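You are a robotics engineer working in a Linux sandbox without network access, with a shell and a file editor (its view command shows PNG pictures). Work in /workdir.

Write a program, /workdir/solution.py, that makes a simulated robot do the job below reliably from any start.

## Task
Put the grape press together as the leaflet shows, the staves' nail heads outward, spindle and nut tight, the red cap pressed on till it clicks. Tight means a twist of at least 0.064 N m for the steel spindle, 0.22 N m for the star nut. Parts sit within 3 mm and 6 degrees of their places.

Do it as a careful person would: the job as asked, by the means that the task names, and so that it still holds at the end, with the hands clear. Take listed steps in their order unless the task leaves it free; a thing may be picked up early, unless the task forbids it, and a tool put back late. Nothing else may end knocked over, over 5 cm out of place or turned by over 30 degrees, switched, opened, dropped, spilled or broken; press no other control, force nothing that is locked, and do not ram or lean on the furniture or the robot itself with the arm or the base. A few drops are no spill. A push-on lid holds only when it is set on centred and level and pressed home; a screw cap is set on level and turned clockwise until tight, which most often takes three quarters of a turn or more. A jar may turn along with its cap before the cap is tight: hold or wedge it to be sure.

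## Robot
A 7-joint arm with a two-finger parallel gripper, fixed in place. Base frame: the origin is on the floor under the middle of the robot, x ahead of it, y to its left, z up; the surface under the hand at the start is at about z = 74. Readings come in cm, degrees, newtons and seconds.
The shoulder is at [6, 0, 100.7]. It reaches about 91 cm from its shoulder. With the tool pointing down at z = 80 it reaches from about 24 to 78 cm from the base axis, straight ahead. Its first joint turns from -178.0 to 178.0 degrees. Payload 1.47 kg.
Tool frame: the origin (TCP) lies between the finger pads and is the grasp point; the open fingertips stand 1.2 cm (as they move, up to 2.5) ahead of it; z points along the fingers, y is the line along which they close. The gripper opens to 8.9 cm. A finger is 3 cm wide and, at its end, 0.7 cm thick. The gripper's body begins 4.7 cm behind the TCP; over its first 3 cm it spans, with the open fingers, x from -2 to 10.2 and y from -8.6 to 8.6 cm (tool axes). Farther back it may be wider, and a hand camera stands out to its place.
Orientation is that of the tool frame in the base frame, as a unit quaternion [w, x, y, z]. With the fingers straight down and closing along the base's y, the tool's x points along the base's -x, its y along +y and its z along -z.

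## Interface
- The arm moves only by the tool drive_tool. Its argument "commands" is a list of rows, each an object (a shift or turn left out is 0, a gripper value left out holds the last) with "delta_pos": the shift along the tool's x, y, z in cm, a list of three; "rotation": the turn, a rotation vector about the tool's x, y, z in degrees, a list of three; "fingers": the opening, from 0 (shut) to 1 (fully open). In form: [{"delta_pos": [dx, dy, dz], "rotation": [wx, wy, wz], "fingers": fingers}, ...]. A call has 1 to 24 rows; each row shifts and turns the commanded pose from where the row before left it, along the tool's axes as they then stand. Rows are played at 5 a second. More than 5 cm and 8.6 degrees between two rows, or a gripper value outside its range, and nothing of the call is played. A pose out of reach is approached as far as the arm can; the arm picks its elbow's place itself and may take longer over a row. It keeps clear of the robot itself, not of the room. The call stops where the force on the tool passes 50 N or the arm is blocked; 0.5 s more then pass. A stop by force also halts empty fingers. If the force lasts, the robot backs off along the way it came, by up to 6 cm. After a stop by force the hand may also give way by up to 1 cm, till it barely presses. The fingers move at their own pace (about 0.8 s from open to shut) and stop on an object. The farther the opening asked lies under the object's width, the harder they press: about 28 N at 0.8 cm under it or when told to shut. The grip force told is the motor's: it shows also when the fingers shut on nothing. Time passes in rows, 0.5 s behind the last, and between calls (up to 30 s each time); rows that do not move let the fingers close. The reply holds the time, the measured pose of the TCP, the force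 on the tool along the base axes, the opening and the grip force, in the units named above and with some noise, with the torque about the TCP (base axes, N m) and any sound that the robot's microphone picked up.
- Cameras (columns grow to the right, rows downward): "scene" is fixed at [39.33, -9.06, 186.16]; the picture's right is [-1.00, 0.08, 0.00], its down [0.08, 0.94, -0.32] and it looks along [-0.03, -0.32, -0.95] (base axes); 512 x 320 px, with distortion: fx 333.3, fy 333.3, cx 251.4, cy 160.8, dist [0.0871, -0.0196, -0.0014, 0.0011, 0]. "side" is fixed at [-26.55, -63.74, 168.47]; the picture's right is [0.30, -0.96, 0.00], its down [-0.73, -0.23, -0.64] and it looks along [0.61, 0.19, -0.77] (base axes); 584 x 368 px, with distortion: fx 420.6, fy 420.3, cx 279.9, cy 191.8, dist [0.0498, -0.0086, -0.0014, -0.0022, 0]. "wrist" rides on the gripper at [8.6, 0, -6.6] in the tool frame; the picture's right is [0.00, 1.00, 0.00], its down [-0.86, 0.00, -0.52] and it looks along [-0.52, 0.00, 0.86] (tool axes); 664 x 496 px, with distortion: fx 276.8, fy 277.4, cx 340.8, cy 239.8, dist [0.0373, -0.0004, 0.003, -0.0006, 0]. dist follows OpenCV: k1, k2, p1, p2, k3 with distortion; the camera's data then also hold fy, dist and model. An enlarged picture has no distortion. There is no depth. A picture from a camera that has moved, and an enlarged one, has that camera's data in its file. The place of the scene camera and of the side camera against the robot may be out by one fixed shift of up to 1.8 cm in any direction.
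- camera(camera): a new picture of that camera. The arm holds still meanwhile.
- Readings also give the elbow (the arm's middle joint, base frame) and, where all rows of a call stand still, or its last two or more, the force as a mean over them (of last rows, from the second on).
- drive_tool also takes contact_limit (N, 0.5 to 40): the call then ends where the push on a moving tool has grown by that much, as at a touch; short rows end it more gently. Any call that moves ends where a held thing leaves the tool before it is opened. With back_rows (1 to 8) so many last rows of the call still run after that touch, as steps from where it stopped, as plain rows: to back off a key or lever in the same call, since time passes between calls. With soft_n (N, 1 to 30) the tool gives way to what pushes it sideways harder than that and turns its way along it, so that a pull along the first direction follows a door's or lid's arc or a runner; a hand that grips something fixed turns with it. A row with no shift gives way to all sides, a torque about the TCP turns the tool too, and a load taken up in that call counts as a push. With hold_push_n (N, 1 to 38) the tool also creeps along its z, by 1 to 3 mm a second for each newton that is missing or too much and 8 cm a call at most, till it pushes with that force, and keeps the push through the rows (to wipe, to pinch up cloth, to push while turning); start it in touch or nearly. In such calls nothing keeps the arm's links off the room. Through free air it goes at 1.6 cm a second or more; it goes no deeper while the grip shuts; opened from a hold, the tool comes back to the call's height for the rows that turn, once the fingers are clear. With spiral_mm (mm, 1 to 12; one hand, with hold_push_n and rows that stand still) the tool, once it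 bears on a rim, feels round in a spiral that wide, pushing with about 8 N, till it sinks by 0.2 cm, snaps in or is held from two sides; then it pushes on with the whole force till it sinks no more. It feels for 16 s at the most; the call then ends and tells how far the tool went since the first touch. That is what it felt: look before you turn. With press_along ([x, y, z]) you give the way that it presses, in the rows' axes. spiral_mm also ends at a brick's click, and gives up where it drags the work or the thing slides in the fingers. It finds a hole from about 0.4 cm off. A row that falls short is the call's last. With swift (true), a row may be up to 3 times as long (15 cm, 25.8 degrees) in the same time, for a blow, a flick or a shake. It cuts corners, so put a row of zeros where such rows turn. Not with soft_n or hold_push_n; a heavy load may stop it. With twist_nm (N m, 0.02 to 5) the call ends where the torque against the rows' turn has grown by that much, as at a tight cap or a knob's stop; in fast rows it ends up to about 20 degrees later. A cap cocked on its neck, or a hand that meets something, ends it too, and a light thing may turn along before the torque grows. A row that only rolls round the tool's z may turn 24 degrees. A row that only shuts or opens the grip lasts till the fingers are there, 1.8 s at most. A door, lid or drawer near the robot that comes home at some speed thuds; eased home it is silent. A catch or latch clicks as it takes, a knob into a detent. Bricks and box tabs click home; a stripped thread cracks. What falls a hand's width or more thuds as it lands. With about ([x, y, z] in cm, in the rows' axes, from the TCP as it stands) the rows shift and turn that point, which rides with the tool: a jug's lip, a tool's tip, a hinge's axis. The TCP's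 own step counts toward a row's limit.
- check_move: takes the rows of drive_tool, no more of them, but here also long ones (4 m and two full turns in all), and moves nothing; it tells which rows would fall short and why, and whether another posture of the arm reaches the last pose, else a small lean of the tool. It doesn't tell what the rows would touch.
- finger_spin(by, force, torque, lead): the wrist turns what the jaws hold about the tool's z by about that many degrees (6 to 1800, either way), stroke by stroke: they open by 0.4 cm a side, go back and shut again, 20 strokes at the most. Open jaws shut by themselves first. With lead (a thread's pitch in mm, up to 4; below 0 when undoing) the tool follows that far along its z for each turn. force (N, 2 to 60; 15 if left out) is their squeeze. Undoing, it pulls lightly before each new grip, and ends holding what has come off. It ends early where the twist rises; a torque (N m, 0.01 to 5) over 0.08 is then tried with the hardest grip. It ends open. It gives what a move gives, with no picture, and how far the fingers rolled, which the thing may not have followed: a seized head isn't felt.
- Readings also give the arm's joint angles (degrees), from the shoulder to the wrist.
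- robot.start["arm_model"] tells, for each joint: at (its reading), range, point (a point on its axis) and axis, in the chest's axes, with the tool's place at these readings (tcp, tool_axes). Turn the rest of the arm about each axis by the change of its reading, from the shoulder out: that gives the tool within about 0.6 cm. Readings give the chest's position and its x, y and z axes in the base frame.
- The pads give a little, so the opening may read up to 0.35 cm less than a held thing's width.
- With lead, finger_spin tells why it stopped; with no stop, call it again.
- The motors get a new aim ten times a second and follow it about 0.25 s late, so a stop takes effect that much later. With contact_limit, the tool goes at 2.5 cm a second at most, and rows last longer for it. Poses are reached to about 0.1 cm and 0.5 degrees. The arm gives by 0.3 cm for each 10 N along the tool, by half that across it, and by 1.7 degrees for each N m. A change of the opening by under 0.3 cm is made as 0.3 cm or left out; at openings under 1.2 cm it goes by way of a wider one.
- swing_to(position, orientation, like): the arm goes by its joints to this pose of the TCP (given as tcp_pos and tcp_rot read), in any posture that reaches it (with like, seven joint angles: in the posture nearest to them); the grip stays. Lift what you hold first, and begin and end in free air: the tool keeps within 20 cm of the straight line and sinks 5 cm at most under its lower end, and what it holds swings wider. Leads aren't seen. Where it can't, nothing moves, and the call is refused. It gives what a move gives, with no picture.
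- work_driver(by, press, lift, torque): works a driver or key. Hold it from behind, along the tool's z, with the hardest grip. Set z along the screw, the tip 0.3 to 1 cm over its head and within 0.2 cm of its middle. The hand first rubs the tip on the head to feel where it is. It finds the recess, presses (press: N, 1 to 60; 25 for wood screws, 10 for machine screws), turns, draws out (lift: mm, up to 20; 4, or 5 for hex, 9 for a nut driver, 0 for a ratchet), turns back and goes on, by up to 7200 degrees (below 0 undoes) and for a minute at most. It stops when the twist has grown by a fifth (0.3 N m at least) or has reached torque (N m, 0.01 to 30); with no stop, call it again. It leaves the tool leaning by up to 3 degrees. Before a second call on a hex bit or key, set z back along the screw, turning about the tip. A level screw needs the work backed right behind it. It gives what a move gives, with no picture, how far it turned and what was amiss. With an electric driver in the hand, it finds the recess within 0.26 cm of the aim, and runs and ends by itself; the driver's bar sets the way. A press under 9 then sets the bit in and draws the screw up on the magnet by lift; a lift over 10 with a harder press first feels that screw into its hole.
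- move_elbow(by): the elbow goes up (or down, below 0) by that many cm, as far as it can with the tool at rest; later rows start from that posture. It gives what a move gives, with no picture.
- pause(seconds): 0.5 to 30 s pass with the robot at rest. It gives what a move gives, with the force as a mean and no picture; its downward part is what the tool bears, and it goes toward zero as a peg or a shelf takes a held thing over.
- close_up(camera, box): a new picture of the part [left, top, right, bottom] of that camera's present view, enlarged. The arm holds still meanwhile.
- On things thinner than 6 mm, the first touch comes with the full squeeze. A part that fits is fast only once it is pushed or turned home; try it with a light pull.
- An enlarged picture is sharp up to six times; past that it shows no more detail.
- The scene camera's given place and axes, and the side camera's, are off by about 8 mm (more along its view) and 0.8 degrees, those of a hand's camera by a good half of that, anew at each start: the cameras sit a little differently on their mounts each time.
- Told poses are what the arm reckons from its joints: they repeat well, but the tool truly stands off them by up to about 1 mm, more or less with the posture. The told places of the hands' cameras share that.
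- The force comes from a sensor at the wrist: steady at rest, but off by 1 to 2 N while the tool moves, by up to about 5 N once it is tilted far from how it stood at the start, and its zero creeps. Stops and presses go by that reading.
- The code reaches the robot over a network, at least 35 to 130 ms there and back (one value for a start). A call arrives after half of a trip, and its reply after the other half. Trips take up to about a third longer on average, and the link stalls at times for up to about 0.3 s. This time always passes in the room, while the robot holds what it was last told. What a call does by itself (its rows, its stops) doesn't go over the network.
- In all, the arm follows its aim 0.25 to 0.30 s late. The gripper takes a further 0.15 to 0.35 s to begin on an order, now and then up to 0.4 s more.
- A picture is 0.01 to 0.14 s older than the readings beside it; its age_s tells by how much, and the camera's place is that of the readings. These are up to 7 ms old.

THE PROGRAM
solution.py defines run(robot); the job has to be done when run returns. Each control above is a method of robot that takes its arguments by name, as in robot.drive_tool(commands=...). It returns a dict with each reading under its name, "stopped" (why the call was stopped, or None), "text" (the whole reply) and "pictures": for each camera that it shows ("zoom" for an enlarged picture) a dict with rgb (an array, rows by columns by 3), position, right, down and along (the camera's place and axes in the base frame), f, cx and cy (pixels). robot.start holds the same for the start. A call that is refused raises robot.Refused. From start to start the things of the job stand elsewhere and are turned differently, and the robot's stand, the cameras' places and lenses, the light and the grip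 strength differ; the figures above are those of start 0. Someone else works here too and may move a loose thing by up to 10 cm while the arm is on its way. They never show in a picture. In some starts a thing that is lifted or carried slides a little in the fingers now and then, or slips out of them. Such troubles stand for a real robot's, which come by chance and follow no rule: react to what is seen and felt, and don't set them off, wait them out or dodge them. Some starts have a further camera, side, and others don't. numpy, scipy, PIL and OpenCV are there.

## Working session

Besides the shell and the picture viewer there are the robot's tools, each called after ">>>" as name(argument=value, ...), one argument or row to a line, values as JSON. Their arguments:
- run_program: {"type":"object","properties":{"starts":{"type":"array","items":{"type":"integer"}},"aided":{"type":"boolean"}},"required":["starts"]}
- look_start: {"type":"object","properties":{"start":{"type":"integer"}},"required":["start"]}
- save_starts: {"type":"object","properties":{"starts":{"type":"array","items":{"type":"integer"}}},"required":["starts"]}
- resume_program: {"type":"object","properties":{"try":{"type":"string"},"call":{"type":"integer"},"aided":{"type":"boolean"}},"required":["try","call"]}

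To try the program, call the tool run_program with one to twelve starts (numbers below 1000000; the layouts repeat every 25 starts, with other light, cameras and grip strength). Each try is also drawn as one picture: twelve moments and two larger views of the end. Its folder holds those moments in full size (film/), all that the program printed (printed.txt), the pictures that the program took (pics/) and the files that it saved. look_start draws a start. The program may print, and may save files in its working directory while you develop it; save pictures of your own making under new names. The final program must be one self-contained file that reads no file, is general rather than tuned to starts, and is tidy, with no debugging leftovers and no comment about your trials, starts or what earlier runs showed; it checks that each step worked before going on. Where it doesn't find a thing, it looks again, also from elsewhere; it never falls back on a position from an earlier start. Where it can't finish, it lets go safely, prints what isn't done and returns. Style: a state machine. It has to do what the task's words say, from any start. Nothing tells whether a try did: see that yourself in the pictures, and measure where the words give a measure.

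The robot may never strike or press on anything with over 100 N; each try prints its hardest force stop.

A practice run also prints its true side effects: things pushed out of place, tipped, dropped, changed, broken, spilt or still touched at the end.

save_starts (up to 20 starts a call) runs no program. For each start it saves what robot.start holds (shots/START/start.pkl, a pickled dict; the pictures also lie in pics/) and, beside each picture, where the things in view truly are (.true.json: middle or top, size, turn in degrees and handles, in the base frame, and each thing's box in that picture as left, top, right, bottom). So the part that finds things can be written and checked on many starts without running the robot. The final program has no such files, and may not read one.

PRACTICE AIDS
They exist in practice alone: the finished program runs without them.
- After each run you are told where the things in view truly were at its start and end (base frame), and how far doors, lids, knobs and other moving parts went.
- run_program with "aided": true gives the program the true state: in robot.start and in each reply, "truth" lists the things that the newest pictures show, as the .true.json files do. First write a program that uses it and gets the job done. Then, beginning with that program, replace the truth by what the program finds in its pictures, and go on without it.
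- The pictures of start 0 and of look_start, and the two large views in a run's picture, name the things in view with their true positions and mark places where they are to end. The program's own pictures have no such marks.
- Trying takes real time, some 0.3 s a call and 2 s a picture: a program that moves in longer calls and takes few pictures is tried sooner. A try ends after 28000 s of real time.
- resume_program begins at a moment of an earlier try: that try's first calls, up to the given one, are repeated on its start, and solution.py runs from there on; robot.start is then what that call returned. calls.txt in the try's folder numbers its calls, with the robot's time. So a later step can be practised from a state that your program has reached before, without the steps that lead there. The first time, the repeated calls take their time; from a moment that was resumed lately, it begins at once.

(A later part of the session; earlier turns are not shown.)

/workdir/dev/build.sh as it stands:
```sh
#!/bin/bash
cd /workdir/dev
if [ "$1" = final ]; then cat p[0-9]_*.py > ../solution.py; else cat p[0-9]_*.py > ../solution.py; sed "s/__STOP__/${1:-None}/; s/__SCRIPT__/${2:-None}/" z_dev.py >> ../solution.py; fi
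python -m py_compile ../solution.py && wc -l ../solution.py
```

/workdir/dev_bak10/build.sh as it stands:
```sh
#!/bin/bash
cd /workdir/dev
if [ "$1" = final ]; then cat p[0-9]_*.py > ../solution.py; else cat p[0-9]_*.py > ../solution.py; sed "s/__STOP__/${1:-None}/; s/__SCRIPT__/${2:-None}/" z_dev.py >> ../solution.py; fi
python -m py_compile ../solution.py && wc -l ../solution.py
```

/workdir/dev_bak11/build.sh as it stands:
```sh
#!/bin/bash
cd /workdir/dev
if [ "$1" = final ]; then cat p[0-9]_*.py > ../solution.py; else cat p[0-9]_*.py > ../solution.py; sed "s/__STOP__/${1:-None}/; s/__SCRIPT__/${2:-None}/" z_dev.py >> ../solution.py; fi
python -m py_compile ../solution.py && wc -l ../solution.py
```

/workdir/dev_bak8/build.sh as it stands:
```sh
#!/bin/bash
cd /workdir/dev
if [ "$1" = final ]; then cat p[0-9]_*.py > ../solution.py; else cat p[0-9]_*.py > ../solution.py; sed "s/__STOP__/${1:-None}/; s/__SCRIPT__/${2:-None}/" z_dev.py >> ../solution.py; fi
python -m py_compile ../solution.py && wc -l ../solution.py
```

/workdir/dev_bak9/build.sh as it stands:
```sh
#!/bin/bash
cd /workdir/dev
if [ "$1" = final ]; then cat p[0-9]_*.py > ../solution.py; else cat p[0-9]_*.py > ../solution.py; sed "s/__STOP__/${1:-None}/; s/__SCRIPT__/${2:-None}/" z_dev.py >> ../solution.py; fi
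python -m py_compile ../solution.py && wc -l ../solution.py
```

```bash
cd /workdir/dev && cat p0_head.py p7_eyes.py p5_arm.py
```

```text
"""Assembles the grape press, step by step as its leaflet shows.

Lengths are in cm, angles in degrees, poses are 4x4 matrices in the base frame.
"""
from itertools import islice, product, takewhile

import cv2
import numpy as np
from scipy import ndimage
from scipy.optimize import least_squares
from scipy.spatial import ConvexHull, KDTree
from scipy.spatial.transform import Rotation

TABLE = 74.0


# ---------------------------------------------------------------- poses

def pose(p=(0, 0, 0), R=np.eye(3)):
    T = np.eye(4)
    T[:3, :3], T[:3, 3] = R, p
    return T


def shift(x=0.0, y=0.0, z=0.0):
    return pose((x, y, z))


def turn(x=0.0, y=0.0, z=0.0):
    return pose(R=Rotation.from_rotvec([x, y, z], degrees=True).as_matrix())


def flat(x, y, z, yaw=0.0):
    """The pose of a thing that stands upright."""
    return shift(x, y, z) @ turn(z=yaw)


def nudge(d):
    """A small motion from three shifts and a rotation vector."""
    return pose(d[:3], Rotation.from_rotvec(d[3:6], degrees=True).as_matrix())


def inv(T):
    return pose(-T[:3, :3].T @ T[:3, 3], T[:3, :3].T)


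def apply(T, P):
    return np.asarray(P, float) @ T[:3, :3].T + T[:3, 3]


def rotvec(T):
    return Rotation.from_matrix(T[:3, :3]).as_rotvec(degrees=True)


def yaw_of(T):
    return np.degrees(np.arctan2(T[1, 0] - T[0, 1], T[0, 0] + T[1, 1]))


def tilt_of(T):
    return np.degrees(np.arccos(np.clip(T[2, 2], -1, 1)))


def wrap(a, period=360.0):
    return (a + period / 2) % period - period / 2


def unit(v):
    return v / np.maximum(np.linalg.norm(v, axis=-1, keepdims=True), 1e-12)


DOWN = turn(y=180)




# ---------------------------------------------------------------- keeping the world in step with the pictures

ROUND_FAR = ((0, 55), (-28, 55), (28, 55))
ROUND_NEAR = ((22, 40), (-22, 40))
ROUND_WIDE = ((-55, 50), (55, 50))


class Eyes:
    """Moves the wrist camera about, and finds and follows things in its pictures."""

    def __init__(self, arm, world):
        self.arm, self.world, self.tone = arm, world, None

    def travel(self, goal):
        """Goes to a tool pose over everything that is in the way."""
        arm = self.arm
        for again in (False, True):
            stopped = arm.line(*self.world.route(arm.aim, goal, arm.width, arm.load))
            if stopped:
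                raise Trouble(f"the arm did not get through ({stopped})")
            arm.raise_elbow()
            if again or not arm.twisted():
                break
            arm.untwist()

    def look(self):
        return classify(self.arm.picture(), self.tone)

    def overview(self, bearing, stops):
        """Pictures of the table from high up, at bearings and distances round the shoulder."""
        views = []
        for aside, distance in stops:
            self.travel(self.arm.chain.from_polar(bearing + aside, distance, TABLE + 38, 31))
            views.append(self.arm.picture())
        if self.tone is None:
            self.tone = table_tone(views)
        return [classify(view, self.tone) for view in views]

    def inspect(self, point, rolls=(-75, 75), away=13.0):
        """Pictures of a place from several sides."""
        views = []
        for roll in sorted(rolls, key=lambda r: abs(r - self.arm.joints[6])):
            self.travel(self.world.vantage(point, roll, self.arm.width, away))
            views.append(self.look())
        return views

    def covers(self, kind, T, *skip):
        load = self.arm.load
        return self.world.covers(kind, T, *skip) + ([(load[0].mesh, self.arm.tool @ load[1])] if load else [])

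    def shape(self, thing):
        """The kind to search for: the rack is known by the staves that stand in it."""
        if thing is self.world.rack:
            return rack_kind(SLOTS if thing.local is None else [stave.local for stave in self.world.riders(thing)])
        return thing.kind

    def seeds(self, thing, search, near=None):
        """Places on the table where the pictures show a thing's colour and no known thing accounts for it."""
        kind = search.kind
        return [p for p in search.seeds(TABLE + min(apply(kind.rests[0], kind.centre)[2], 4))
                if self.world.on_table(p) > 0.5 and (near is None or np.linalg.norm((p - near)[:2]) < 14)
                and all(np.linalg.norm((p - q)[:2]) > 3 for q in thing.barren)]

    def searcher(self, thing, views):
        others = self.world.known(thing, *self.world.riders(thing))
        return Search(self.shape(thing), views, [(other.kind, other.pose) for other in others])

    def search(self, thing, views, ways=1, near=None):
        """The pose that the pictures bear out best, among the first ways in which the thing can lie, or None."""
        world, search = self.world, self.searcher(thing, views)
        kind, best = search.kind, (0.75, None)
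        found = [f for p in self.seeds(thing, search, near)[:10] for f in search.around(
            (p[0], p[1], world.level(p) if thing in world.parts else TABLE), kind.rests[:ways], 0.7 * kind.radius + 1)]
        for score, T in sorted(found, key=lambda f: -f[0])[:2 + len(kind.rests[:ways])]:
            shown = [view for view, _ in search.best_views(apply(T, kind.centre))]
            covers = self.covers(kind, T, thing, *world.riders(thing))
            T, share = fit_pose(kind.mesh, T, shown, (1, 1, 0.05, 0.1, 0.1, 5), WIDE, covers)
            if score > 0.2 and score + share > best[0]:
                best = score + share, search.spun(T)
        return best[1]

    def make_out(self, thing, search, places):
        """The pose of a part that may lie at any slant near one of the places; None if no pose is borne out."""
        kind, world, random = thing.kind, self.world, np.random.default_rng(0)
        fellows = [other.middle for other in world.known(thing) if other.kind is kind]

        def rate(T, bonus=0.0, sigma=(0.6, 0.6, 0.5, 10, 10, 10)):
            views = [view for view, _ in search.best_views(apply(T, kind.centre))]
            covers = self.covers(kind, T, thing)
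            T, share = fit_pose(kind.mesh, T, views, sigma, (0.9, 0.7) + WIDE + FINE[-1:], covers)
            middle = apply(T, kind.centre)
            barred = world.on_table(middle) < 0.5 or any(np.linalg.norm(middle - p) < 1 for p in fellows)
            sunk = max(world.sunk(apply(T, kind.mesh.V)) - 0.2, 0)
            colour = search.match([T], 0)[0][0]
            marks = nail_score(kind, T, views, covers) + thread_score(kind, T, views, covers)
            return share + 0.4 * colour + 0.15 * marks + bonus - barred - 0.4 * sunk, T

        rated = [] if thing.local is None else [rate(thing.pose, 0.12 if thing.base else 0.0)]
        for p in places:
            for floor in {world.level(p + (x, y, 0)) for x, y in product((-3, 0, 3), repeat=2)}:
                rated += [rate(T) for _, T in search.around((p[0], p[1], floor), kind.rests, 3.0)[:6]]
            rated += [rate(T) for T in search.anyhow(p, 4.5, world.points(thing), 24)]
        middle = shift(*kind.bounds.reshape(3, 2).mean(1))
        for size in (1.0, 1.0, 0.6, 0.4):
            for T in leaders(kind, rated, 3):
                jolts = [nudge(size * random.normal(0, (0.5, 0.5, 0.5, 14, 14, 14))) for _ in range(5)]
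                rated += [rate(T @ middle @ J @ inv(middle)) for J in jolts + [turn(x=180), turn(y=180), turn(z=180)]]
        for T in leaders(kind, rated, 3) + [T for _, T in rated[:1]]:
            resting = search.spun(kind.settled(T, world.level(apply(T, kind.centre))))
            rated += [rate(shift(*aside) @ resting, 0.06, (0.6, 0.6, 0.03, 0.2, 0.2, 10))
                      for aside in [(0, 0), *circle(0.35, 4)]]
        merit, T = max(rated, key=lambda f: f[0], default=(0, None))
        return T if merit > 0.85 else None

    def refit(self, thing, views, sigma, reaches, T=None, frame=None):
        """A thing's pose after fitting it to the pictures, and whether they really show it there."""
        T, kind = thing.pose if T is None else T, thing.kind
        covers = self.covers(kind, T, thing)
        T, share = fit_pose(kind.mesh, T, views, sigma, reaches, covers, frame)
        colour = max(colour_share(kind, T, view, covers) for view in views)
        return T, share if colour > 0.25 or share > 0.7 else 0.0

    def follow(self, base, views, sigma=(0.5, 0.5, 0.03, 0.05, 0.05, 2)):
        """Refits the pan, the rack or the stand with what stands firmly in it. False if it is not there."""
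        riders = [thing for thing in self.world.riders(base) if base is not self.world.pan or thing.kind is SPINDLE]
        mesh = base.kind.mesh.joined([(thing.kind.mesh, thing.local) for thing in riders])
        covers = self.covers(base.kind, base.pose, base, *riders)
        for reaches in (FINE, WIDE + FINE[-1:]):
            T, share = fit_pose(mesh, base.pose, views, sigma, reaches, covers, base.pose)
            if share > (0.62 if reaches is FINE else 0.45):
                base.put(flat(*T[:2, 3], TABLE, yaw_of(T)))
                return True
        return False

    def refresh(self, views, place, *skip):
        """Notes where loose parts near a place have gone, if the pictures show them elsewhere."""
        for thing in self.world.known(*skip):
            if thing in self.world.parts and thing.base is None and np.linalg.norm((thing.middle - place)[:2]) < 22:
                if self.refit(thing, views, (0.3, 0.3, 0.03, 0.2, 0.2, 3), WIDE)[1] < 0.45:
                    T = self.search(thing, views, None, thing.middle)
                    if T is not None:
                        thing.put(T)
                        thing.doubtful = True

    def held(self, view, in_doubt):
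        """Where the load is in the hand, allowing for a slide or a swing between the pads; None if it is not seen."""
        kind, start = self.arm.load[0], view.tool @ self.arm.load[1]
        pads = view.tool @ shift(z=tip(self.arm.width) - 0.6)
        T, share = fit_pose(kind.mesh, start, [view], (0.25, 0.03, 0.1, 0.7, 3, 0.7), FINE, frame=pads)
        trusted = 0.65 if kind is not SPINDLE else 0.55 if in_doubt else 0.35  # bright steel mirrors what is round it
        if share < trusted:
            down, best = -pads[2, :3] * (1, 0, 1), share * (1.0 if in_doubt else 1.2)
            for slide, swing in product(np.arange(0, 2.5, 0.45), (0, -10, 10, -22, 22, -35, 35)):
                frame = pads @ turn(y=swing)
                U, other = fit_pose(kind.mesh, frame @ shift(*slide * down) @ inv(pads) @ start, [view],
                                    (0.4, 0.03, 0.3, 1, 6, 1), WIDE + FINE[-1:], frame=frame)
                x, y, z = apply(inv(pads) @ U, kind.dots).T
                gripped = np.abs(y[(np.abs(x) < 1.4) & (z < 0.1)]).max(initial=0) > self.arm.width / 2 - 0.1
                slid = np.linalg.norm((inv(pads) @ U @ inv(start) @ pads)[:3, 3])
                merit = other - 0.12 - 0.1 * slid - 0.002 * abs(swing)
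                if gripped and merit > best:
                    T, share, best = U, other, merit
        return inv(view.tool) @ T if share > 0.25 else None
# ---------------------------------------------------------------- the arm

FULL_OPENING = 8.9
STRAIGHT_WRIST = 23  # from this outward lean on, a sideways lean would swing the wrist round


class Trouble(Exception):
    """A step did not go as planned."""


class Dropped(Trouble):
    """The thing in the hand has left it."""


def wrist_angle(span):
    """The angle, in radians, between the forearm and the line to the shoulder, when that line is so long."""
    return np.arccos(np.clip((span ** 2 + 35.1 ** 2 - 29.8 ** 2) / (2 * span * 35.1), -1, 1))


class Chain:
    """The arm's joints: where they put the tool, and which angles reach a pose."""

    def __init__(self, start):
        model = start["arm_model"]
        chest = pose(start["chest position"], np.array(start["chest axes"]).T)
        self.zero, self.range = np.array(model["at"]), np.array(model["range"])
        self.points = apply(chest, model["point"])
        self.axes = unit(np.array(model["axis"]) @ chest[:3, :3].T)
        self.tool = chest @ pose(model["tcp"], Rotation.from_matrix(np.array(model["tool_axes"]).T).as_matrix())
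        self.shoulder = self.points[0]

    def forward(self, Q):
        """Tool poses, joint places and joint axes for rows of joint angles."""
        T, step = np.tile(np.eye(4), (2, len(Q), 1, 1))
        places, axes = [], []
        for point, axis, angle in zip(self.points, self.axes, np.radians(Q - self.zero).T):
            places.append(T[:, :3, :3] @ point + T[:, :3, 3])
            axes.append(T[:, :3, :3] @ axis)
            step[:, :3, :3] = Rotation.from_rotvec(angle[:, None] * axis).as_matrix()
            step[:, :3, 3] = point - step[:, :3, :3] @ point
            T = T @ step
        return T @ self.tool, np.stack(places, 1), np.stack(axes, 1)

    def polar(self, T):
        """Bearing, distance, height, outward lean, sideways lean and roll of tool poses."""
        d = T[..., :2, 3] - self.shoulder[:2]
        c, s = np.moveaxis(unit(d), -1, 0)[..., None]
        out, side, up = c * T[..., 0, :3] + s * T[..., 1, :3], c * T[..., 1, :3] - s * T[..., 0, :3], T[..., 2, :3]
        lean = unit(np.stack([out[..., 2], side[..., 2]], -1)) * np.degrees(np.arccos(np.clip(-up[..., 2:], -1, 1)))
        roll = np.degrees(np.arctan2(side[..., 0] + out[..., 1], side[..., 1] - out[..., 0]))
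        return np.stack([np.degrees(np.arctan2(d[..., 1], d[..., 0])), np.linalg.norm(d, axis=-1), T[..., 2, 3],
                         lean[..., 0], lean[..., 1], wrap(roll + 180)], -1)

    def from_polar(self, bearing, distance, height, outward=0.0, sideways=0.0, roll=0.0):
        return (flat(*self.shoulder[:2], height, bearing) @ shift(distance)
                @ turn(sideways, -outward) @ DOWN @ turn(z=roll - 180))

    def distance(self, T):
        return np.linalg.norm(T[..., :2, 3] - self.shoulder[:2], axis=-1)

    def wrist(self, T):
        """Where the forearm ends, from the shoulder, when the arm stretches least."""
        z = T[..., :3, 2]
        W = T[..., :3, 3] - 24.67 * z - self.shoulder
        return W - 7.6 * unit(W - (W * z).sum(-1, keepdims=True) * z)

    def spare(self, T):
        """How much reach is left at tool poses."""
        span = np.linalg.norm(self.wrist(T), axis=-1)
        return np.minimum(64.5 - span, span - 20)

    def bend(self, T):
        """About how far the wrist is bent down from straight at tool poses, with the elbow up."""
        W = self.wrist(T)
        span = np.linalg.norm(W, axis=-1)
        slope = np.degrees(np.arccos(-W[..., 2] / span) - wrist_angle(span))
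        return slope - 11 - self.polar(T)[..., 3]

    def forearm(self, T):
        """A frame at the forearm's end, its z towards the raised elbow, and the forearm's box in it."""
        z = T[:3, 2]
        neck = T[:3, 3] - 24.67 * z - self.shoulder
        side = unit(np.cross((0, 0, 1), neck))
        offset = under = unit(np.cross(side, z))
        for _ in range(2):
            W = neck + 7.6 * offset
            up = unit(Rotation.from_rotvec(side * wrist_angle(np.linalg.norm(W))).apply(-W))
            across = up - (up @ z) * z
            offset = unit(across * np.sign(across @ under) + 0.1 * under)
        side = unit(np.cross(up, np.cross(side, up)))
        return pose(W + self.shoulder, np.c_[np.cross(side, up), side, up]), np.array([(-6, 6, -7, 7, -5, 30)])

    def solve(self, goals):
        """Joint angles for tool poses, elbow up, and whether each is reached with room to spare."""
        goals = np.array(goals)
        Q = np.array([(p[0], p[1] - 40, 0, 200 - 1.8 * p[1], 0, 60 - p[3], p[5]) for p in map(self.polar, goals)])
        Q[:, 3] = np.maximum(Q[:, 3], 65)
        for _ in range(40):
            T, places, axes = self.forward(Q)
            turned = Rotation.from_matrix(goals[:, :3, :3] @ T[:, :3, :3].transpose(0, 2, 1)).as_rotvec()
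            error = np.c_[(goals[:, :3, 3] - T[:, :3, 3]) / 30, turned][..., None]
            Jt = np.concatenate([np.cross(axes, T[:, None, :3, 3] - places) / 30, axes], 2)
            J = Jt.transpose(0, 2, 1)
            Ji = Jt @ np.linalg.inv(J @ Jt + 2e-4 * np.eye(6))
            ease = -np.radians(Q * (0, 0, 0.3, 0, 0.1, 0, 0))[..., None]
            step = (Ji @ (error - J @ ease) + ease)[..., 0]
            Q += np.degrees(step) * np.minimum(1, 0.35 / np.maximum(np.abs(step).max(1, keepdims=True), 1e-9))
            Q[:, 3] = np.maximum(Q[:, 3], 27)
        within = ((Q > self.range[:, 0] + 8) & (Q < self.range[:, 1] - 8)).all(1)
        return Q, within & (np.linalg.norm(error[..., 0], axis=1) < 0.004)


class Arm:
    """The robot's controls, with the commanded pose (aim), the last readings and the load, as (kind, pose in the hand).

    `excess` is how much higher the readings put the tool than it truly stands.
    """

    def __init__(self, robot):
        self.robot, self.chain, self.mount = robot, Chain(robot.start), MOUNT
        self.heard, self.load, self.excess = [], None, 0.0
        self.read(robot.start)
        self.aim = self.tool

    def read(self, reply):
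        self.reply = reply
        axes = Rotation.from_quat(np.roll(reply["tcp_rot"], -1)).as_matrix()
        self.tool = shift(z=-self.excess) @ pose(reply["tcp_pos"], axes)
        self.force = np.array(reply.get("mean force", reply["ft_force"]), float)
        self.twist, self.width = reply["moment"][2], reply["gripper_width"]
        self.joints = np.array(reply["joint angles"])
        if reply.get("heard"):
            self.heard.append(str(reply["heard"]))
        stopped = reply.get("stopped")
        if self.load and stopped and "left the tool" in stopped:
            self.load, self.aim = None, self.tool
            raise Dropped("it slipped out of the fingers")
        return stopped

    def heard_click(self):
        return any("snap" in sound or "click" in sound for sound in self.heard)

    def follow(self, poses, **options):
        """Plays one row for each pose. Returns why the robot stopped early, or None."""
        for first in range(0, len(poses), 24):
            part = [self.aim] + list(poses[first:first + 24])
            steps = [inv(a) @ b for a, b in zip(part, part[1:])]
            rows = [{"delta_pos": s[:3, 3].tolist(), "rotation": rotvec(s).tolist()} for s in steps]
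            stopped = self.read(self.robot.drive_tool(commands=rows, **options))
            miss = inv(part[-1]) @ self.tool
            free = not stopped and "hold_push_n" not in options and np.linalg.norm(self.force) < 15
            if free and (np.linalg.norm(miss[:3, 3]) > 2.5 or np.linalg.norm(rotvec(miss)) > 12):
                self.aim = self.tool
                raise Trouble("the arm fell short of its aim")
            self.aim = self.tool if stopped or "hold_push_n" in options else part[-1]
            if stopped:
                return stopped
        return None

    def line(self, *goals, step=4.5, angle=8.0, **options):
        """Straight moves through the goals, in rows of at most `step` cm and `angle` degrees."""
        poses = [self.aim]
        for goal in goals:
            start = poses[-1]
            way, spin = goal[:3, 3] - start[:3, 3], rotvec(inv(start) @ goal)
            n = int(np.ceil(max(np.linalg.norm(way) / step, np.linalg.norm(spin) / angle, 1e-6)))
            poses += [shift(*(way * k / n)) @ start @ turn(*(spin * k / n)) for k in range(1, n + 1)]
        return self.follow(poses[1:], **options)

    def roll(self, by, angle=22.5, sink=0.0, **options):
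        n = int(np.ceil(abs(by) / angle))
        return self.follow([self.aim @ flat(0, 0, sink * k / n, by * k / n) for k in range(1, n + 1)], **options)

    def rest(self, rows=2, **options):
        return self.follow([self.aim] * rows, **options)

    def back_off(self):
        """Goes a little straight up, as far as the reach allows."""
        self.line(shift(z=np.clip(2 * self.chain.spare(self.tool), 0, 3)) @ self.tool, step=1.0)

    def fingers(self, width):
        self.read(self.robot.drive_tool(commands=[{"fingers": float(np.clip(width / FULL_OPENING, 0, 1))}]))

    def raise_elbow(self):
        if abs(self.joints[2]) > 25:
            self.read(self.robot.move_elbow(by=20))

    def twisted(self):
        """Whether the elbow or the wrist has swung round into a posture that is not planned for."""
        return abs(self.joints[2]) > 70 or abs(self.joints[4]) > 115

    def untwist(self):
        """Takes up the usual posture again, high over the table, where shoulder and wrist turn freely."""
        high = self.chain.from_polar(self.chain.polar(self.aim)[0], 62, TABLE + 37, 53)
        rows = int((high[2, 3] - self.aim[2, 3]) / 4)
        if rows > 0:
            self.read(self.robot.drive_tool(commands=[{"delta_pos": (4 * self.aim[2, :3]).tolist()}] * rows))
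            self.aim = self.tool
        try:
            self.swing(high, self.joints)
        except self.robot.Refused:
            self.line(high)
        self.swing(high, self.chain.solve([high])[0][0])

    def swing(self, goal, like):
        quaternion = np.roll(Rotation.from_matrix(goal[:3, :3]).as_quat(), 1).tolist()
        self.read(self.robot.swing_to(position=goal[:3, 3].tolist(), orientation=quaternion, like=like.tolist()))
        self.aim = self.tool

    def settle(self):
        """Lets the arm come to rest in free air, and counts further moves from where it really is."""
        self.rest(1)
        self.aim = self.tool

    def picture(self):
        self.settle()
        return View(self.robot.camera(camera="wrist")["pictures"]["wrist"], self.tool[:3, 3], self.mount, self.width)
```

```bash
cd /workdir/dev && ./build.sh final && cd .. && awk 'length>120' solution.py | wc -l; grep -n "print(\|open(\|imwrite\|pickle\|truth" solution.py; python -m pyflakes solution.py 2>&1 | head; cp solution.py final_c.py; rm -rf dev_bak12; mkdir dev_bak12; cp dev/p[0-9]_*.py dev_bak12/
```

```text
2418 ../solution.py
0
2343:        print(f"Trouble in '{state.__name__}': {trouble}")
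2414:        print("Not done: " + ", ".join(missing) if missing else "The press is put together.")
python3.13: No module named pyflakes
```

>>> run_program(
  starts=[311,312,313,314,315,316,317,318,319,320,321,324],
)

```text
start 311: the program ran to its end; ended at 1048 s after 609 calls; force stops 0; side effects: none; picture: runs/048_start311/film.png
truly, at the start (base frame, cm): press pan middle [57.5, 33.3, 78.3], turned -43.0 degrees; oak stave middle [27.0, 48.6, 79.2], turned -34.0 degrees; oak stave middle [29.8, 52.8, 79.2], turned -34.0 degrees; oak stave middle [32.6, 56.9, 79.2], turned -34.0 degrees; oak stave middle [35.3, 61.1, 79.2], turned -34.0 degrees; oak stave middle [38.1, 65.2, 79.2], turned -34.0 degrees; oak stave middle [31.1, 45.8, 79.2], turned -34.0 degrees; oak stave middle [33.9, 50.0, 79.2], turned -34.0 degrees; oak stave middle [36.7, 54.1, 79.2], turned -34.0 degrees; oak stave middle [39.5, 58.3, 79.2], turned -34.0 degrees; oak stave middle [42.3, 62.4, 79.2], turned -34.0 degrees; drain grid middle [75.6, 20.6, 75.7], turned -48.0 degrees; iron hoop middle [34.8, 25.2, 74.7], turned -43.0 degrees; pressing board middle [67.5, 11.2, 78.0], turned -54.0 degrees; pressing board middle [84.7, 10.0, 78.0], turned 71.0 degrees; thrust plate middle [46.7, 15.5, 74.5], turned -87.0 degrees
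truly, at the end (base frame, cm): press pan middle [57.5, 33.3, 78.3], turned -43.0 degrees; oak stave middle [59.6, 37.8, 85.4], turned 101.0 degrees; oak stave middle [59.2, 34.1, 85.4], turned 66.0 degrees; oak stave middle [56.8, 31.5, 85.4], turned 29.0 degrees; oak stave middle [53.3, 30.8, 85.4], turned -7.0 degrees; oak stave middle [50.0, 32.3, 85.4], turned -43.0 degrees; oak stave middle [57.9, 40.9, 85.4], turned 138.0 degrees; oak stave middle [54.6, 42.3, 85.4], turned 174.0 degrees; oak stave middle [51.1, 41.6, 85.4], turned -151.0 degrees; oak stave middle [48.6, 39.0, 85.4], turned -115.0 degrees; oak stave middle [48.2, 35.4, 85.4], turned -79.0 degrees; drain grid middle [53.9, 36.6, 82.7], turned -10.0 degrees; iron hoop middle [53.9, 36.5, 88.9], turned -43.0 degrees; pressing board middle [55.8, 38.6, 86.6], turned -43.0 degrees; pressing board middle [52.0, 34.6, 86.6], turned 138.0 degrees; thrust plate middle [53.9, 36.5, 91.1], turned -62.0 degrees
The press is put together.

start 312: the program ran to its end; ended at 1353 s after 720 calls; force stops 0; side effects: none; picture: runs/048_start312/film.png
truly, at the start (base frame, cm): press pan middle [70.4, 0.6, 78.3], turned -89.0 degrees; oak stave middle [51.0, 28.2, 79.2], turned -89.0 degrees; oak stave middle [56.0, 28.3, 79.2], turned -89.0 degrees; oak stave middle [61.0, 28.4, 79.2], turned -89.0 degrees; oak stave middle [66.0, 28.4, 79.2], turned -89.0 degrees; oak stave middle [71.0, 28.5, 79.2], turned -89.0 degrees; oak stave middle [51.0, 23.2, 79.2], turned -89.0 degrees; oak stave middle [56.0, 23.3, 79.2], turned -89.0 degrees; oak stave middle [61.0, 23.4, 79.2], turned -89.0 degrees; oak stave middle [66.0, 23.4, 79.2], turned -89.0 degrees; oak stave middle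 [71.0, 23.5, 79.2], turned -89.0 degrees; drain grid middle [74.7, -30.0, 75.7], turned -94.0 degrees; iron hoop middle [47.7, 5.7, 74.7], turned -88.0 degrees; pressing board middle [61.9, -33.2, 78.0], turned 48.0 degrees; pressing board middle [63.9, -44.0, 78.0], turned -167.0 degrees; thrust plate middle [52.3, -13.9, 74.5], turned -119.0 degrees
truly, at the end (base frame, cm): press pan middle [67.4, 0.5, 78.3], turned -89.0 degrees; oak stave middle [72.0, 8.9, 85.4], turned 127.0 degrees; oak stave middle [69.1, 11.0, 85.4], turned 163.0 degrees; oak stave middle [65.5, 10.9, 85.4], turned -161.0 degrees; oak stave middle [62.6, 8.7, 85.4], turned -125.0 degrees; oak stave middle [61.6, 5.3, 85.4], turned -90.0 degrees; oak stave middle [73.2, 5.5, 85.4], turned 91.0 degrees; oak stave middle [72.1, 2.0, 85.4], turned 55.0 degrees; oak stave middle [69.3, -0.1, 85.4], turned 19.0 degrees; oak stave middle [65.7, -0.1, 85.4], turned -17.0 degrees; oak stave middle [62.8, 1.9, 85.4], turned -53.0 degrees; drain grid middle [67.4, 5.5, 82.7], turned -125.0 degrees; iron hoop middle [67.3, 5.4, 88.9], turned -89.0 degrees; pressing board middle [70.2, 5.4, 86.6], turned -89.0 degrees; pressing board middle [64.8, 5.5, 86.6], turned 91.0 degrees; thrust plate middle [67.4, 5.4, 91.1], turned -107.0 degrees
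Trouble in 'grasp': it slipped out of the fingers
Trouble in 'grasp': it slipped out of the fingers
The press is put together.

start 313: the program ran to its end; ended at 1064 s after 605 calls; force stops 0; side effects: none; picture: runs/048_start313/film.png
truly, at the start (base frame, cm): press pan middle [59.6, -12.7, 78.3], turned -102.0 degrees; oak stave middle [42.7, 17.6, 79.2], turned -89.0 degrees; oak stave middle [47.7, 17.7, 79.2], turned -89.0 degrees; oak stave middle [52.7, 17.8, 79.2], turned -89.0 degrees; oak stave middle [57.7, 17.8, 79.2], turned -89.0 degrees; oak stave middle [62.7, 17.9, 79.2], turned -89.0 degrees; oak stave middle [42.8, 12.6, 79.2], turned -89.0 degrees; oak stave middle [47.8, 12.7, 79.2], turned -89.0 degrees; oak stave middle [52.8, 12.8, 79.2], turned -89.0 degrees; oak stave middle [57.8, 12.8, 79.2], turned -89.0 degrees; oak stave middle [62.8, 12.9, 79.2], turned -89.0 degrees; drain grid middle [69.5, -38.1, 75.7], turned 169.0 degrees; iron hoop middle [37.7, -2.1, 74.7], turned -89.0 degrees; pressing board middle [51.0, -36.5, 78.0], turned -88.0 degrees; pressing board middle [67.0, -56.1, 78.0], turned -28.0 degrees; thrust plate middle [39.5, -22.3, 74.5], turned 10.0 degrees
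truly, at the end (base frame, cm): press pan middle [59.6, -12.7, 78.3], turned -102.0 degrees; oak stave middle [65.9, -5.5, 85.4], turned 114.0 degrees; oak stave middle [63.5, -2.9, 85.4], turned 150.0 degrees; oak stave middle [59.9, -2.2, 85.4], turned -174.0 degrees; oak stave middle [56.7, -3.6, 85.4], turned -138.0 degrees; oak stave middle [54.9, -6.7, 85.4], turned -102.0 degrees; oak stave middle [66.3, -9.2, 85.4], turned 78.0 degrees; oak stave middle [64.5, -12.2, 85.4], turned 42.0 degrees; oak stave middle [61.2, -13.7, 85.4], turned 6.0 degrees; oak stave middle [57.7, -13.0, 85.4], turned -30.0 degrees; oak stave middle [55.3, -10.3, 85.4], turned -66.0 degrees; drain grid middle [60.5, -7.9, 82.7], turned -174.0 degrees; iron hoop middle [60.6, -7.9, 88.9], turned 78.0 degrees; pressing board middle [63.3, -8.5, 86.6], turned -103.0 degrees; pressing board middle [57.8, -7.3, 86.6], turned 78.0 degrees; thrust plate middle [60.6, -7.9, 91.1], turned 27.0 degrees
The press is put together.

start 314: the program ran to its end; ended at 1271 s after 689 calls; force stops 0; side effects: none; picture: runs/048_start314/film.png
truly, at the start (base frame, cm): press pan middle [54.0, 44.0, 78.3], turned -44.0 degrees; oak stave middle [16.3, 50.0, 79.2], turned -42.0 degrees; oak stave middle [19.7, 53.7, 79.2], turned -42.0 degrees; oak stave middle [23.0, 57.4, 79.2], turned -42.0 degrees; oak stave middle [26.4, 61.2, 79.2], turned -42.0 degrees; oak stave middle [29.7, 64.9, 79.2], turned -42.0 degrees; oak stave middle [20.0, 46.7, 79.2], turned -42.0 degrees; oak stave middle [23.4, 50.4, 79.2], turned -42.0 degrees; oak stave middle [26.7, 54.1, 79.2], turned -42.0 degrees; oak stave middle [30.1, 57.8, 79.2], turned -42.0 degrees; oak stave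 middle [33.4, 61.5, 79.2], turned -42.0 degrees; drain grid middle [74.3, 30.6, 75.7], turned -60.0 degrees; iron hoop middle [34.1, 35.1, 74.7], turned -46.0 degrees; pressing board middle [68.1, 21.9, 78.0], turned -49.0 degrees; pressing board middle [84.1, 11.9, 78.0], turned 76.0 degrees; thrust plate middle [49.1, 18.6, 74.5], turned 118.0 degrees
truly, at the end (base frame, cm): press pan middle [51.8, 41.8, 78.3], turned -43.0 degrees; oak stave middle [49.0, 50.9, 85.4], turned 173.0 degrees; oak stave middle [45.5, 50.3, 85.4], turned -151.0 degrees; oak stave middle [43.0, 47.6, 85.4], turned -115.0 degrees; oak stave middle [42.5, 44.1, 85.4], turned -79.0 degrees; oak stave middle [44.3, 40.9, 85.4], turned -43.0 degrees; oak stave middle [52.2, 49.4, 85.4], turned 137.0 degrees; oak stave middle [53.9, 46.2, 85.4], turned 101.0 degrees; oak stave middle [53.5, 42.7, 85.4], turned 64.0 degrees; oak stave middle [51.0, 40.1, 85.4], turned 29.0 degrees; oak stave middle [47.5, 39.4, 85.4], turned -7.0 degrees; drain grid middle [48.2, 45.2, 82.7], turned -50.0 degrees; iron hoop middle [48.2, 45.2, 88.9], turned -43.0 degrees; pressing board middle [50.1, 47.1, 86.6], turned -43.0 degrees; pressing board middle [46.4, 43.2, 86.6], turned 137.0 degrees; thrust plate middle [48.2, 45.1, 91.1], turned 134.0 degrees
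Trouble in 'grasp': the fingers missed the drain grid
The press is put together.

start 315: the program ran to its end; ended at 1010 s after 593 calls; force stops 0; side effects: none; picture: runs/048_start315/film.png
truly, at the start (base frame, cm): press pan middle [31.0, 49.7, 78.3], turned -43.0 degrees; oak stave middle [-2.4, 57.3, 79.2], turned -51.0 degrees; oak stave middle [1.4, 60.5, 79.2], turned -51.0 degrees; oak stave middle [5.3, 63.6, 79.2], turned -51.0 degrees; oak stave middle [9.2, 66.8, 79.2], turned -51.0 degrees; oak stave middle [13.0, 70.0, 79.2], turned -51.0 degrees; oak stave middle [0.7, 53.4, 79.2], turned -51.0 degrees; oak stave middle [4.6, 56.6, 79.2], turned -51.0 degrees; oak stave middle [8.5, 59.8, 79.2], turned -51.0 degrees; oak stave middle [12.3, 62.9, 79.2], turned -51.0 degrees; oak stave middle [16.2, 66.1, 79.2], turned -51.0 degrees; drain grid middle [53.0, 39.5, 75.7], turned -30.0 degrees; iron hoop middle [13.8, 38.3, 74.7], turned -42.0 degrees; pressing board middle [47.7, 4.6, 78.0], turned -162.0 degrees; pressing board middle [60.1, 29.5, 78.0], turned 60.0 degrees; thrust plate middle [29.1, 28.9, 74.5], turned -50.0 degrees
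truly, at the end (base frame, cm): press pan middle [31.0, 49.7, 78.3], turned -43.0 degrees; oak stave middle [24.7, 58.1, 85.4], turned -151.0 degrees; oak stave middle [22.2, 55.5, 85.4], turned -115.0 degrees; oak stave middle [21.8, 52.0, 85.4], turned -79.0 degrees; oak stave middle [30.2, 48.0, 85.4], turned 29.0 degrees; oak stave middle [26.7, 47.3, 85.4], turned -7.0 degrees; oak stave middle [28.2, 58.8, 85.4], turned 173.0 degrees; oak stave middle [31.4, 57.3, 85.4], turned 137.0 degrees; oak stave middle [33.1, 54.2, 85.4], turned 100.0 degrees; oak stave middle [32.6, 50.6, 85.4], turned 65.0 degrees; oak stave middle [23.5, 48.8, 85.4], turned -43.0 degrees; drain grid middle [27.4, 53.1, 82.7], turned -12.0 degrees; iron hoop middle [27.4, 53.1, 88.9], turned -43.0 degrees; pressing board middle [29.3, 55.1, 86.6], turned -43.0 degrees; pressing board middle [25.6, 51.1, 86.6], turned 137.0 degrees; thrust plate middle [27.5, 53.1, 91.1], turned -54.0 degrees
The press is put together.

start 316: the program ran to its end; ended at 1166 s after 664 calls; force stops 0; side effects: none; picture: runs/048_start316/film.png
truly, at the start (base frame, cm): press pan middle [66.0, -0.5, 78.3], turned -89.0 degrees; oak stave middle [44.7, 27.8, 79.2], turned -87.0 degrees; oak stave middle [49.7, 28.1, 79.2], turned -87.0 degrees; oak stave middle [54.7, 28.4, 79.2], turned -87.0 degrees; oak stave middle [59.7, 28.7, 79.2], turned -87.0 degrees; oak stave middle [64.6, 29.0, 79.2], turned -87.0 degrees; oak stave middle [45.0, 22.8, 79.2], turned -87.0 degrees; oak stave middle [50.0, 23.1, 79.2], turned -87.0 degrees; oak stave middle [55.0, 23.4, 79.2], turned -87.0 degrees; oak stave middle [60.0, 23.7, 79.2], turned -87.0 degrees; oak stave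 middle [64.9, 24.0, 79.2], turned -87.0 degrees; drain grid middle [67.3, -23.0, 75.7], turned -174.0 degrees; iron hoop middle [43.3, 6.2, 74.7], turned -86.0 degrees; pressing board middle [54.9, -30.0, 78.0], turned -73.0 degrees; pressing board middle [65.8, -39.5, 78.0], turned 8.0 degrees; thrust plate middle [48.6, -9.4, 74.5], turned -108.0 degrees
truly, at the end (base frame, cm): press pan middle [66.0, -0.5, 78.3], turned -89.0 degrees; oak stave middle [70.6, 7.9, 85.4], turned 127.0 degrees; oak stave middle [67.6, 9.9, 85.4], turned 164.0 degrees; oak stave middle [64.0, 9.9, 85.4], turned -161.0 degrees; oak stave middle [61.2, 7.7, 85.4], turned -125.0 degrees; oak stave middle [60.1, 4.3, 85.4], turned -89.0 degrees; oak stave middle [71.7, 4.5, 85.4], turned 91.0 degrees; oak stave middle [70.7, 1.0, 85.4], turned 55.0 degrees; oak stave middle [67.8, -1.1, 85.4], turned 18.0 degrees; oak stave middle [64.2, -1.2, 85.4], turned -17.0 degrees; oak stave middle [61.3, 0.8, 85.4], turned -53.0 degrees; drain grid middle [65.9, 4.4, 82.7], turned -140.0 degrees; iron hoop middle [66.0, 4.4, 88.9], turned -89.0 degrees; pressing board middle [68.6, 4.5, 86.6], turned -89.0 degrees; pressing board middle [63.3, 4.2, 86.6], turned 91.0 degrees; thrust plate middle [66.0, 4.4, 91.1], turned -97.0 degrees
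Trouble in 'carry': it slipped out of the fingers
Trouble in 'carry': it slipped out of the fingers
Trouble in 'grasp': it slipped out of the fingers
The press is put together.

start 317: the program ran to its end; ended at 990 s after 575 calls; force stops 0; side effects: none; picture: runs/048_start317/film.png
truly, at the start (base frame, cm): press pan middle [64.3, -8.7, 78.3], turned -83.0 degrees; oak stave middle [58.0, 23.2, 79.2], turned -93.0 degrees; oak stave middle [63.0, 22.9, 79.2], turned -93.0 degrees; oak stave middle [68.0, 22.7, 79.2], turned -93.0 degrees; oak stave middle [73.0, 22.4, 79.2], turned -93.0 degrees; oak stave middle [78.0, 22.2, 79.2], turned -93.0 degrees; oak stave middle [57.7, 18.2, 79.2], turned -93.0 degrees; oak stave middle [62.7, 17.9, 79.2], turned -93.0 degrees; oak stave middle [67.7, 17.7, 79.2], turned -93.0 degrees; oak stave middle [72.7, 17.4, 79.2], turned -93.0 degrees; oak stave middle [77.7, 17.2, 79.2], turned -93.0 degrees; drain grid middle [70.7, -35.2, 75.7], turned 44.0 degrees; iron hoop middle [41.8, 2.3, 74.7], turned -88.0 degrees; pressing board middle [54.0, -31.8, 78.0], turned 173.0 degrees; pressing board middle [64.5, -52.5, 78.0], turned 66.0 degrees; thrust plate middle [45.7, -21.0, 74.5], turned -44.0 degrees
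truly, at the end (base frame, cm): press pan middle [64.3, -8.7, 78.3], turned -83.0 degrees; oak stave middle [68.8, -6.7, 85.4], turned 61.0 degrees; oak stave middle [66.2, -9.1, 85.4], turned 24.0 degrees; oak stave middle [62.6, -9.5, 85.4], turned -11.0 degrees; oak stave middle [59.5, -7.8, 85.4], turned -47.0 degrees; oak stave middle [58.0, -4.5, 85.4], turned -84.0 degrees; oak stave middle [69.5, -3.2, 85.4], turned 96.0 degrees; oak stave middle [68.0, 0.0, 85.4], turned 132.0 degrees; oak stave middle [64.9, 1.8, 85.4], turned 169.0 degrees; oak stave middle [61.3, 1.4, 85.4], turned -155.0 degrees; oak stave middle [58.7, -1.1, 85.4], turned -119.0 degrees; drain grid middle [63.8, -3.8, 82.7], turned 69.0 degrees; iron hoop middle [63.8, -3.9, 88.9], turned 96.0 degrees; pressing board middle [66.5, -3.5, 86.6], turned -84.0 degrees; pressing board middle [61.0, -4.2, 86.6], turned 97.0 degrees; thrust plate middle [63.8, -3.9, 91.1], turned -7.0 degrees
The press is put together.

start 318: the program ran to its end; ended at 1208 s after 691 calls; force stops 0; side effects: none; picture: runs/048_start318/film.png
truly, at the start (base frame, cm): press pan middle [65.5, -15.9, 78.3], turned -89.0 degrees; oak stave middle [45.3, 12.1, 79.2], turned -88.0 degrees; oak stave middle [50.3, 12.3, 79.2], turned -88.0 degrees; oak stave middle [55.3, 12.4, 79.2], turned -88.0 degrees; oak stave middle [60.3, 12.6, 79.2], turned -88.0 degrees; oak stave middle [65.3, 12.8, 79.2], turned -88.0 degrees; oak stave middle [45.5, 7.1, 79.2], turned -88.0 degrees; oak stave middle [50.5, 7.3, 79.2], turned -88.0 degrees; oak stave middle [55.5, 7.4, 79.2], turned -88.0 degrees; oak stave middle [60.5, 7.6, 79.2], turned -88.0 degrees; oak stave middle [65.5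, 7.8, 79.2], turned -88.0 degrees; drain grid middle [63.5, -45.7, 75.7], turned 2.0 degrees; iron hoop middle [42.8, -9.6, 74.7], turned -85.0 degrees; pressing board middle [50.6, -39.8, 78.0], turned -76.0 degrees; pressing board middle [68.5, -60.8, 78.0], turned 128.0 degrees; thrust plate middle [47.4, -26.5, 74.5], turned -32.0 degrees
truly, at the end (base frame, cm): press pan middle [65.5, -15.9, 78.3], turned -89.0 degrees; oak stave middle [70.2, -14.5, 85.4], turned 54.0 degrees; oak stave middle [67.3, -16.5, 85.4], turned 20.0 degrees; oak stave middle [63.7, -16.6, 85.4], turned -17.0 degrees; oak stave middle [60.9, -14.5, 85.4], turned -53.0 degrees; oak stave middle [59.7, -11.1, 85.4], turned -90.0 degrees; oak stave middle [71.3, -11.0, 85.4], turned 91.0 degrees; oak stave middle [70.2, -7.6, 85.4], turned 127.0 degrees; oak stave middle [67.2, -5.5, 85.4], turned 163.0 degrees; oak stave middle [63.6, -5.5, 85.4], turned -161.0 degrees; oak stave middle [60.8, -7.7, 85.4], turned -126.0 degrees; drain grid middle [65.5, -11.0, 82.7], turned 12.0 degrees; iron hoop middle [65.5, -11.1, 88.9], turned -90.0 degrees; pressing board middle [68.3, -11.0, 86.6], turned -90.0 degrees; pressing board middle [62.8, -11.0, 86.6], turned 90.0 degrees; thrust plate middle [65.6, -11.0, 91.1], turned -1.0 degrees
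Trouble in 'carry': it slipped out of the fingers
Trouble in 'carry': it slipped out of the fingers
The press is put together.

start 319: the program ran to its end; ended at 1128 s after 621 calls; force stops 0; side effects: none; picture: runs/048_start319/film.png
truly, at the start (base frame, cm): press pan middle [69.9, 0.4, 78.3], turned -104.0 degrees; oak stave middle [48.9, 28.6, 79.2], turned -94.0 degrees; oak stave middle [53.9, 28.2, 79.2], turned -94.0 degrees; oak stave middle [58.9, 27.9, 79.2], turned -94.0 degrees; oak stave middle [63.9, 27.6, 79.2], turned -94.0 degrees; oak stave middle [68.9, 27.2, 79.2], turned -94.0 degrees; oak stave middle [48.6, 23.6, 79.2], turned -94.0 degrees; oak stave middle [53.6, 23.2, 79.2], turned -94.0 degrees; oak stave middle [58.6, 22.9, 79.2], turned -94.0 degrees; oak stave middle [63.6, 22.6, 79.2], turned -94.0 degrees; oak stave middle [68.6, 22.2, 79.2], turned -94.0 degrees; drain grid middle [76.9, -25.4, 75.7], turned 22.0 degrees; iron hoop middle [48.0, 6.5, 74.7], turned -93.0 degrees; pressing board middle [61.8, -27.6, 78.0], turned -121.0 degrees; pressing board middle [65.1, -37.8, 78.0], turned -4.0 degrees; thrust plate middle [44.1, -12.4, 74.5], turned 100.0 degrees
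truly, at the end (base frame, cm): press pan middle [66.1, 0.2, 78.3], turned -105.0 degrees; oak stave middle [73.1, 3.4, 85.4], turned 75.0 degrees; oak stave middle [71.1, 0.3, 85.4], turned 38.0 degrees; oak stave middle [67.7, -0.8, 85.4], turned 3.0 degrees; oak stave middle [64.3, 0.1, 85.4], turned -34.0 degrees; oak stave middle [62.0, 2.9, 85.4], turned -69.0 degrees; oak stave middle [72.9, 7.0, 85.4], turned 110.0 degrees; oak stave middle [70.7, 9.7, 85.4], turned 147.0 degrees; oak stave middle [67.2, 10.7, 85.4], turned -177.0 degrees; oak stave middle [63.8, 9.5, 85.4], turned -141.0 degrees; oak stave middle [61.8, 6.4, 85.4], turned -106.0 degrees; drain grid middle [67.5, 4.9, 82.7], turned 64.0 degrees; iron hoop middle [67.5, 5.0, 88.9], turned -105.0 degrees; pressing board middle [70.1, 4.1, 86.6], turned -105.0 degrees; pressing board middle [64.9, 5.7, 86.6], turned 75.0 degrees; thrust plate middle [67.5, 5.0, 91.1], turned 94.0 degrees
Trouble in 'grasp': the fingers missed the drain grid
The press is put together.

start 320: the program ran to its end; ended at 1097 s after 620 calls; force stops 0; side effects: none; picture: runs/048_start320/film.png
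truly, at the start (base frame, cm): press pan middle [49.8, 42.0, 78.3], turned -50.0 degrees; oak stave middle [14.4, 50.6, 79.2], turned -41.0 degrees; oak stave middle [17.7, 54.4, 79.2], turned -41.0 degrees; oak stave middle [21.0, 58.2, 79.2], turned -41.0 degrees; oak stave middle [24.2, 61.9, 79.2], turned -41.0 degrees; oak stave middle [27.5, 65.7, 79.2], turned -41.0 degrees; oak stave middle [18.2, 47.3, 79.2], turned -41.0 degrees; oak stave middle [21.5, 51.1, 79.2], turned -41.0 degrees; oak stave middle [24.7, 54.9, 79.2], turned -41.0 degrees; oak stave middle [28.0, 58.7, 79.2], turned -41.0 degrees; oak stave middle [31.3, 62.5, 79.2], turned -41.0 degrees; drain grid middle [71.0, 27.5, 75.7], turned -58.0 degrees; iron hoop middle [27.6, 32.1, 74.7], turned 160.0 degrees; pressing board middle [56.6, 16.7, 78.0], turned -56.0 degrees; pressing board middle [82.1, 17.5, 78.0], turned -22.0 degrees; thrust plate middle [43.2, 18.0, 74.5], turned 155.0 degrees
truly, at the end (base frame, cm): press pan middle [49.8, 42.0, 78.3], turned -50.0 degrees; oak stave middle [48.1, 51.4, 85.4], turned 166.0 degrees; oak stave middle [44.5, 51.1, 85.4], turned -158.0 degrees; oak stave middle [41.7, 48.8, 85.4], turned -122.0 degrees; oak stave middle [40.9, 45.3, 85.4], turned -86.0 degrees; oak stave middle [42.2, 42.0, 85.4], turned -50.0 degrees; oak stave middle [51.1, 49.5, 85.4], turned 131.0 degrees; oak stave middle [52.4, 46.2, 85.4], turned 94.0 degrees; oak stave middle [51.6, 42.7, 85.4], turned 58.0 degrees; oak stave middle [48.9, 40.4, 85.4], turned 22.0 degrees; oak stave middle [45.3, 40.1, 85.4], turned -14.0 degrees; drain grid middle [46.7, 45.8, 82.7], turned -48.0 degrees; iron hoop middle [46.7, 45.8, 88.9], turned -50.0 degrees; pressing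 board middle [48.7, 47.6, 86.6], turned -50.0 degrees; pressing board middle [44.7, 44.1, 86.6], turned 131.0 degrees; thrust plate middle [46.7, 45.8, 91.1], turned 165.0 degrees
The press is put together.

start 321: the program ran to its end; ended at 1103 s after 629 calls; force stops 0; side effects: none; picture: runs/048_start321/film.png
truly, at the start (base frame, cm): press pan middle [37.4, 54.2, 78.3], turned -44.0 degrees; oak stave middle [3.8, 63.9, 79.2], turned -44.0 degrees; oak stave middle [7.3, 67.4, 79.2], turned -44.0 degrees; oak stave middle [10.8, 71.0, 79.2], turned -44.0 degrees; oak stave middle [14.3, 74.6, 79.2], turned -44.0 degrees; oak stave middle [17.8, 78.1, 79.2], turned -44.0 degrees; oak stave middle [7.4, 60.4, 79.2], turned -44.0 degrees; oak stave middle [10.9, 63.9, 79.2], turned -44.0 degrees; oak stave middle [14.4, 67.5, 79.2], turned -44.0 degrees; oak stave middle [17.9, 71.1, 79.2], turned -44.0 degrees; oak stave middle [21.4, 74.6, 79.2], turned -44.0 degrees; drain grid middle [56.0, 42.1, 75.7], turned 45.0 degrees; iron hoop middle [16.0, 47.5, 74.7], turned -38.0 degrees; pressing board middle [52.4, 12.9, 78.0], turned -117.0 degrees; pressing board middle [67.7, 29.2, 78.0], turned 85.0 degrees; thrust plate middle [29.5, 35.3, 74.5], turned -66.0 degrees
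truly, at the end (base frame, cm): press pan middle [36.3, 52.3, 78.3], turned -45.0 degrees; oak stave middle [36.9, 59.9, 85.4], turned 135.0 degrees; oak stave middle [38.5, 56.7, 85.4], turned 98.0 degrees; oak stave middle [38.0, 53.2, 85.4], turned 63.0 degrees; oak stave middle [35.4, 50.6, 85.4], turned 27.0 degrees; oak stave middle [31.8, 50.1, 85.4], turned -9.0 degrees; oak stave middle [33.7, 61.6, 85.4], turned 172.0 degrees; oak stave middle [30.2, 61.0, 85.4], turned -153.0 degrees; oak stave middle [27.7, 58.4, 85.4], turned -117.0 degrees; oak stave middle [27.0, 54.9, 85.4], turned -81.0 degrees; oak stave middle [28.8, 51.7, 85.4], turned -45.0 degrees; drain grid middle [32.8, 55.9, 82.7], turned 60.0 degrees; iron hoop middle [32.8, 55.7, 88.9], turned -45.0 degrees; pressing board middle [34.7, 57.8, 86.6], turned -45.0 degrees; pressing board middle [30.9, 54.0, 86.6], turned 135.0 degrees; thrust plate middle [32.8, 55.9, 91.1], turned -70.0 degrees
Trouble in 'carry': it slipped out of the fingers
The press is put together.

start 324: the program ran to its end; ended at 1398 s after 812 calls; force stops 0; side effects: none; picture: runs/048_start324/film.png
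truly, at the start (base frame, cm): press pan middle [56.3, 33.3, 78.3], turned -50.0 degrees; oak stave middle [30.8, 50.7, 79.2], turned -29.0 degrees; oak stave middle [33.2, 55.1, 79.2], turned -29.0 degrees; oak stave middle [35.6, 59.5, 79.2], turned -29.0 degrees; oak stave middle [38.0, 63.9, 79.2], turned -29.0 degrees; oak stave middle [40.4, 68.3, 79.2], turned -29.0 degrees; oak stave middle [35.2, 48.3, 79.2], turned -29.0 degrees; oak stave middle [37.6, 52.7, 79.2], turned -29.0 degrees; oak stave middle [40.0, 57.1, 79.2], turned -29.0 degrees; oak stave middle [42.4, 61.5, 79.2], turned -29.0 degrees; oak stave middle [44.8, 65.9, 79.2], turned -29.0 degrees; drain grid middle [85.5, 15.3, 75.7], turned -6.0 degrees; iron hoop middle [35.8, 25.3, 74.7], turned -41.0 degrees; pressing board middle [69.8, 12.0, 78.0], turned -42.0 degrees; pressing board middle [82.3, -1.2, 78.0], turned 157.0 degrees; thrust plate middle [48.1, 15.5, 74.5], turned 72.0 degrees
truly, at the end (base frame, cm): press pan middle [56.3, 33.3, 78.3], turned -50.0 degrees; oak stave middle [58.8, 37.5, 85.4], turned 95.0 degrees; oak stave middle [58.0, 34.0, 85.4], turned 58.0 degrees; oak stave middle [50.8, 42.4, 85.4], turned -158.0 degrees; oak stave middle [55.3, 31.6, 85.4], turned 22.0 degrees; oak stave middle [51.7, 31.4, 85.4], turned -13.0 degrees; oak stave middle [57.5, 40.8, 85.4], turned 130.0 degrees; oak stave middle [54.4, 42.7, 85.4], turned 166.0 degrees; oak stave middle [48.6, 33.2, 85.4], turned -49.0 degrees; oak stave middle [48.1, 40.0, 85.4], turned -122.0 degrees; oak stave middle [47.2, 36.6, 85.4], turned -86.0 degrees; drain grid middle [53.1, 37.1, 82.7], turned 25.0 degrees; iron hoop middle [53.1, 37.1, 88.9], turned -50.0 degrees; pressing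 board middle [55.2, 38.9, 86.6], turned -50.0 degrees; pressing board middle [50.9, 35.3, 86.6], turned 131.0 degrees; thrust plate middle [53.2, 37.0, 91.1], turned 83.0 degrees
Trouble in 'withdraw': the stave does not go in
Trouble in 'grasp': the fingers missed the spout
The press is put together.
```

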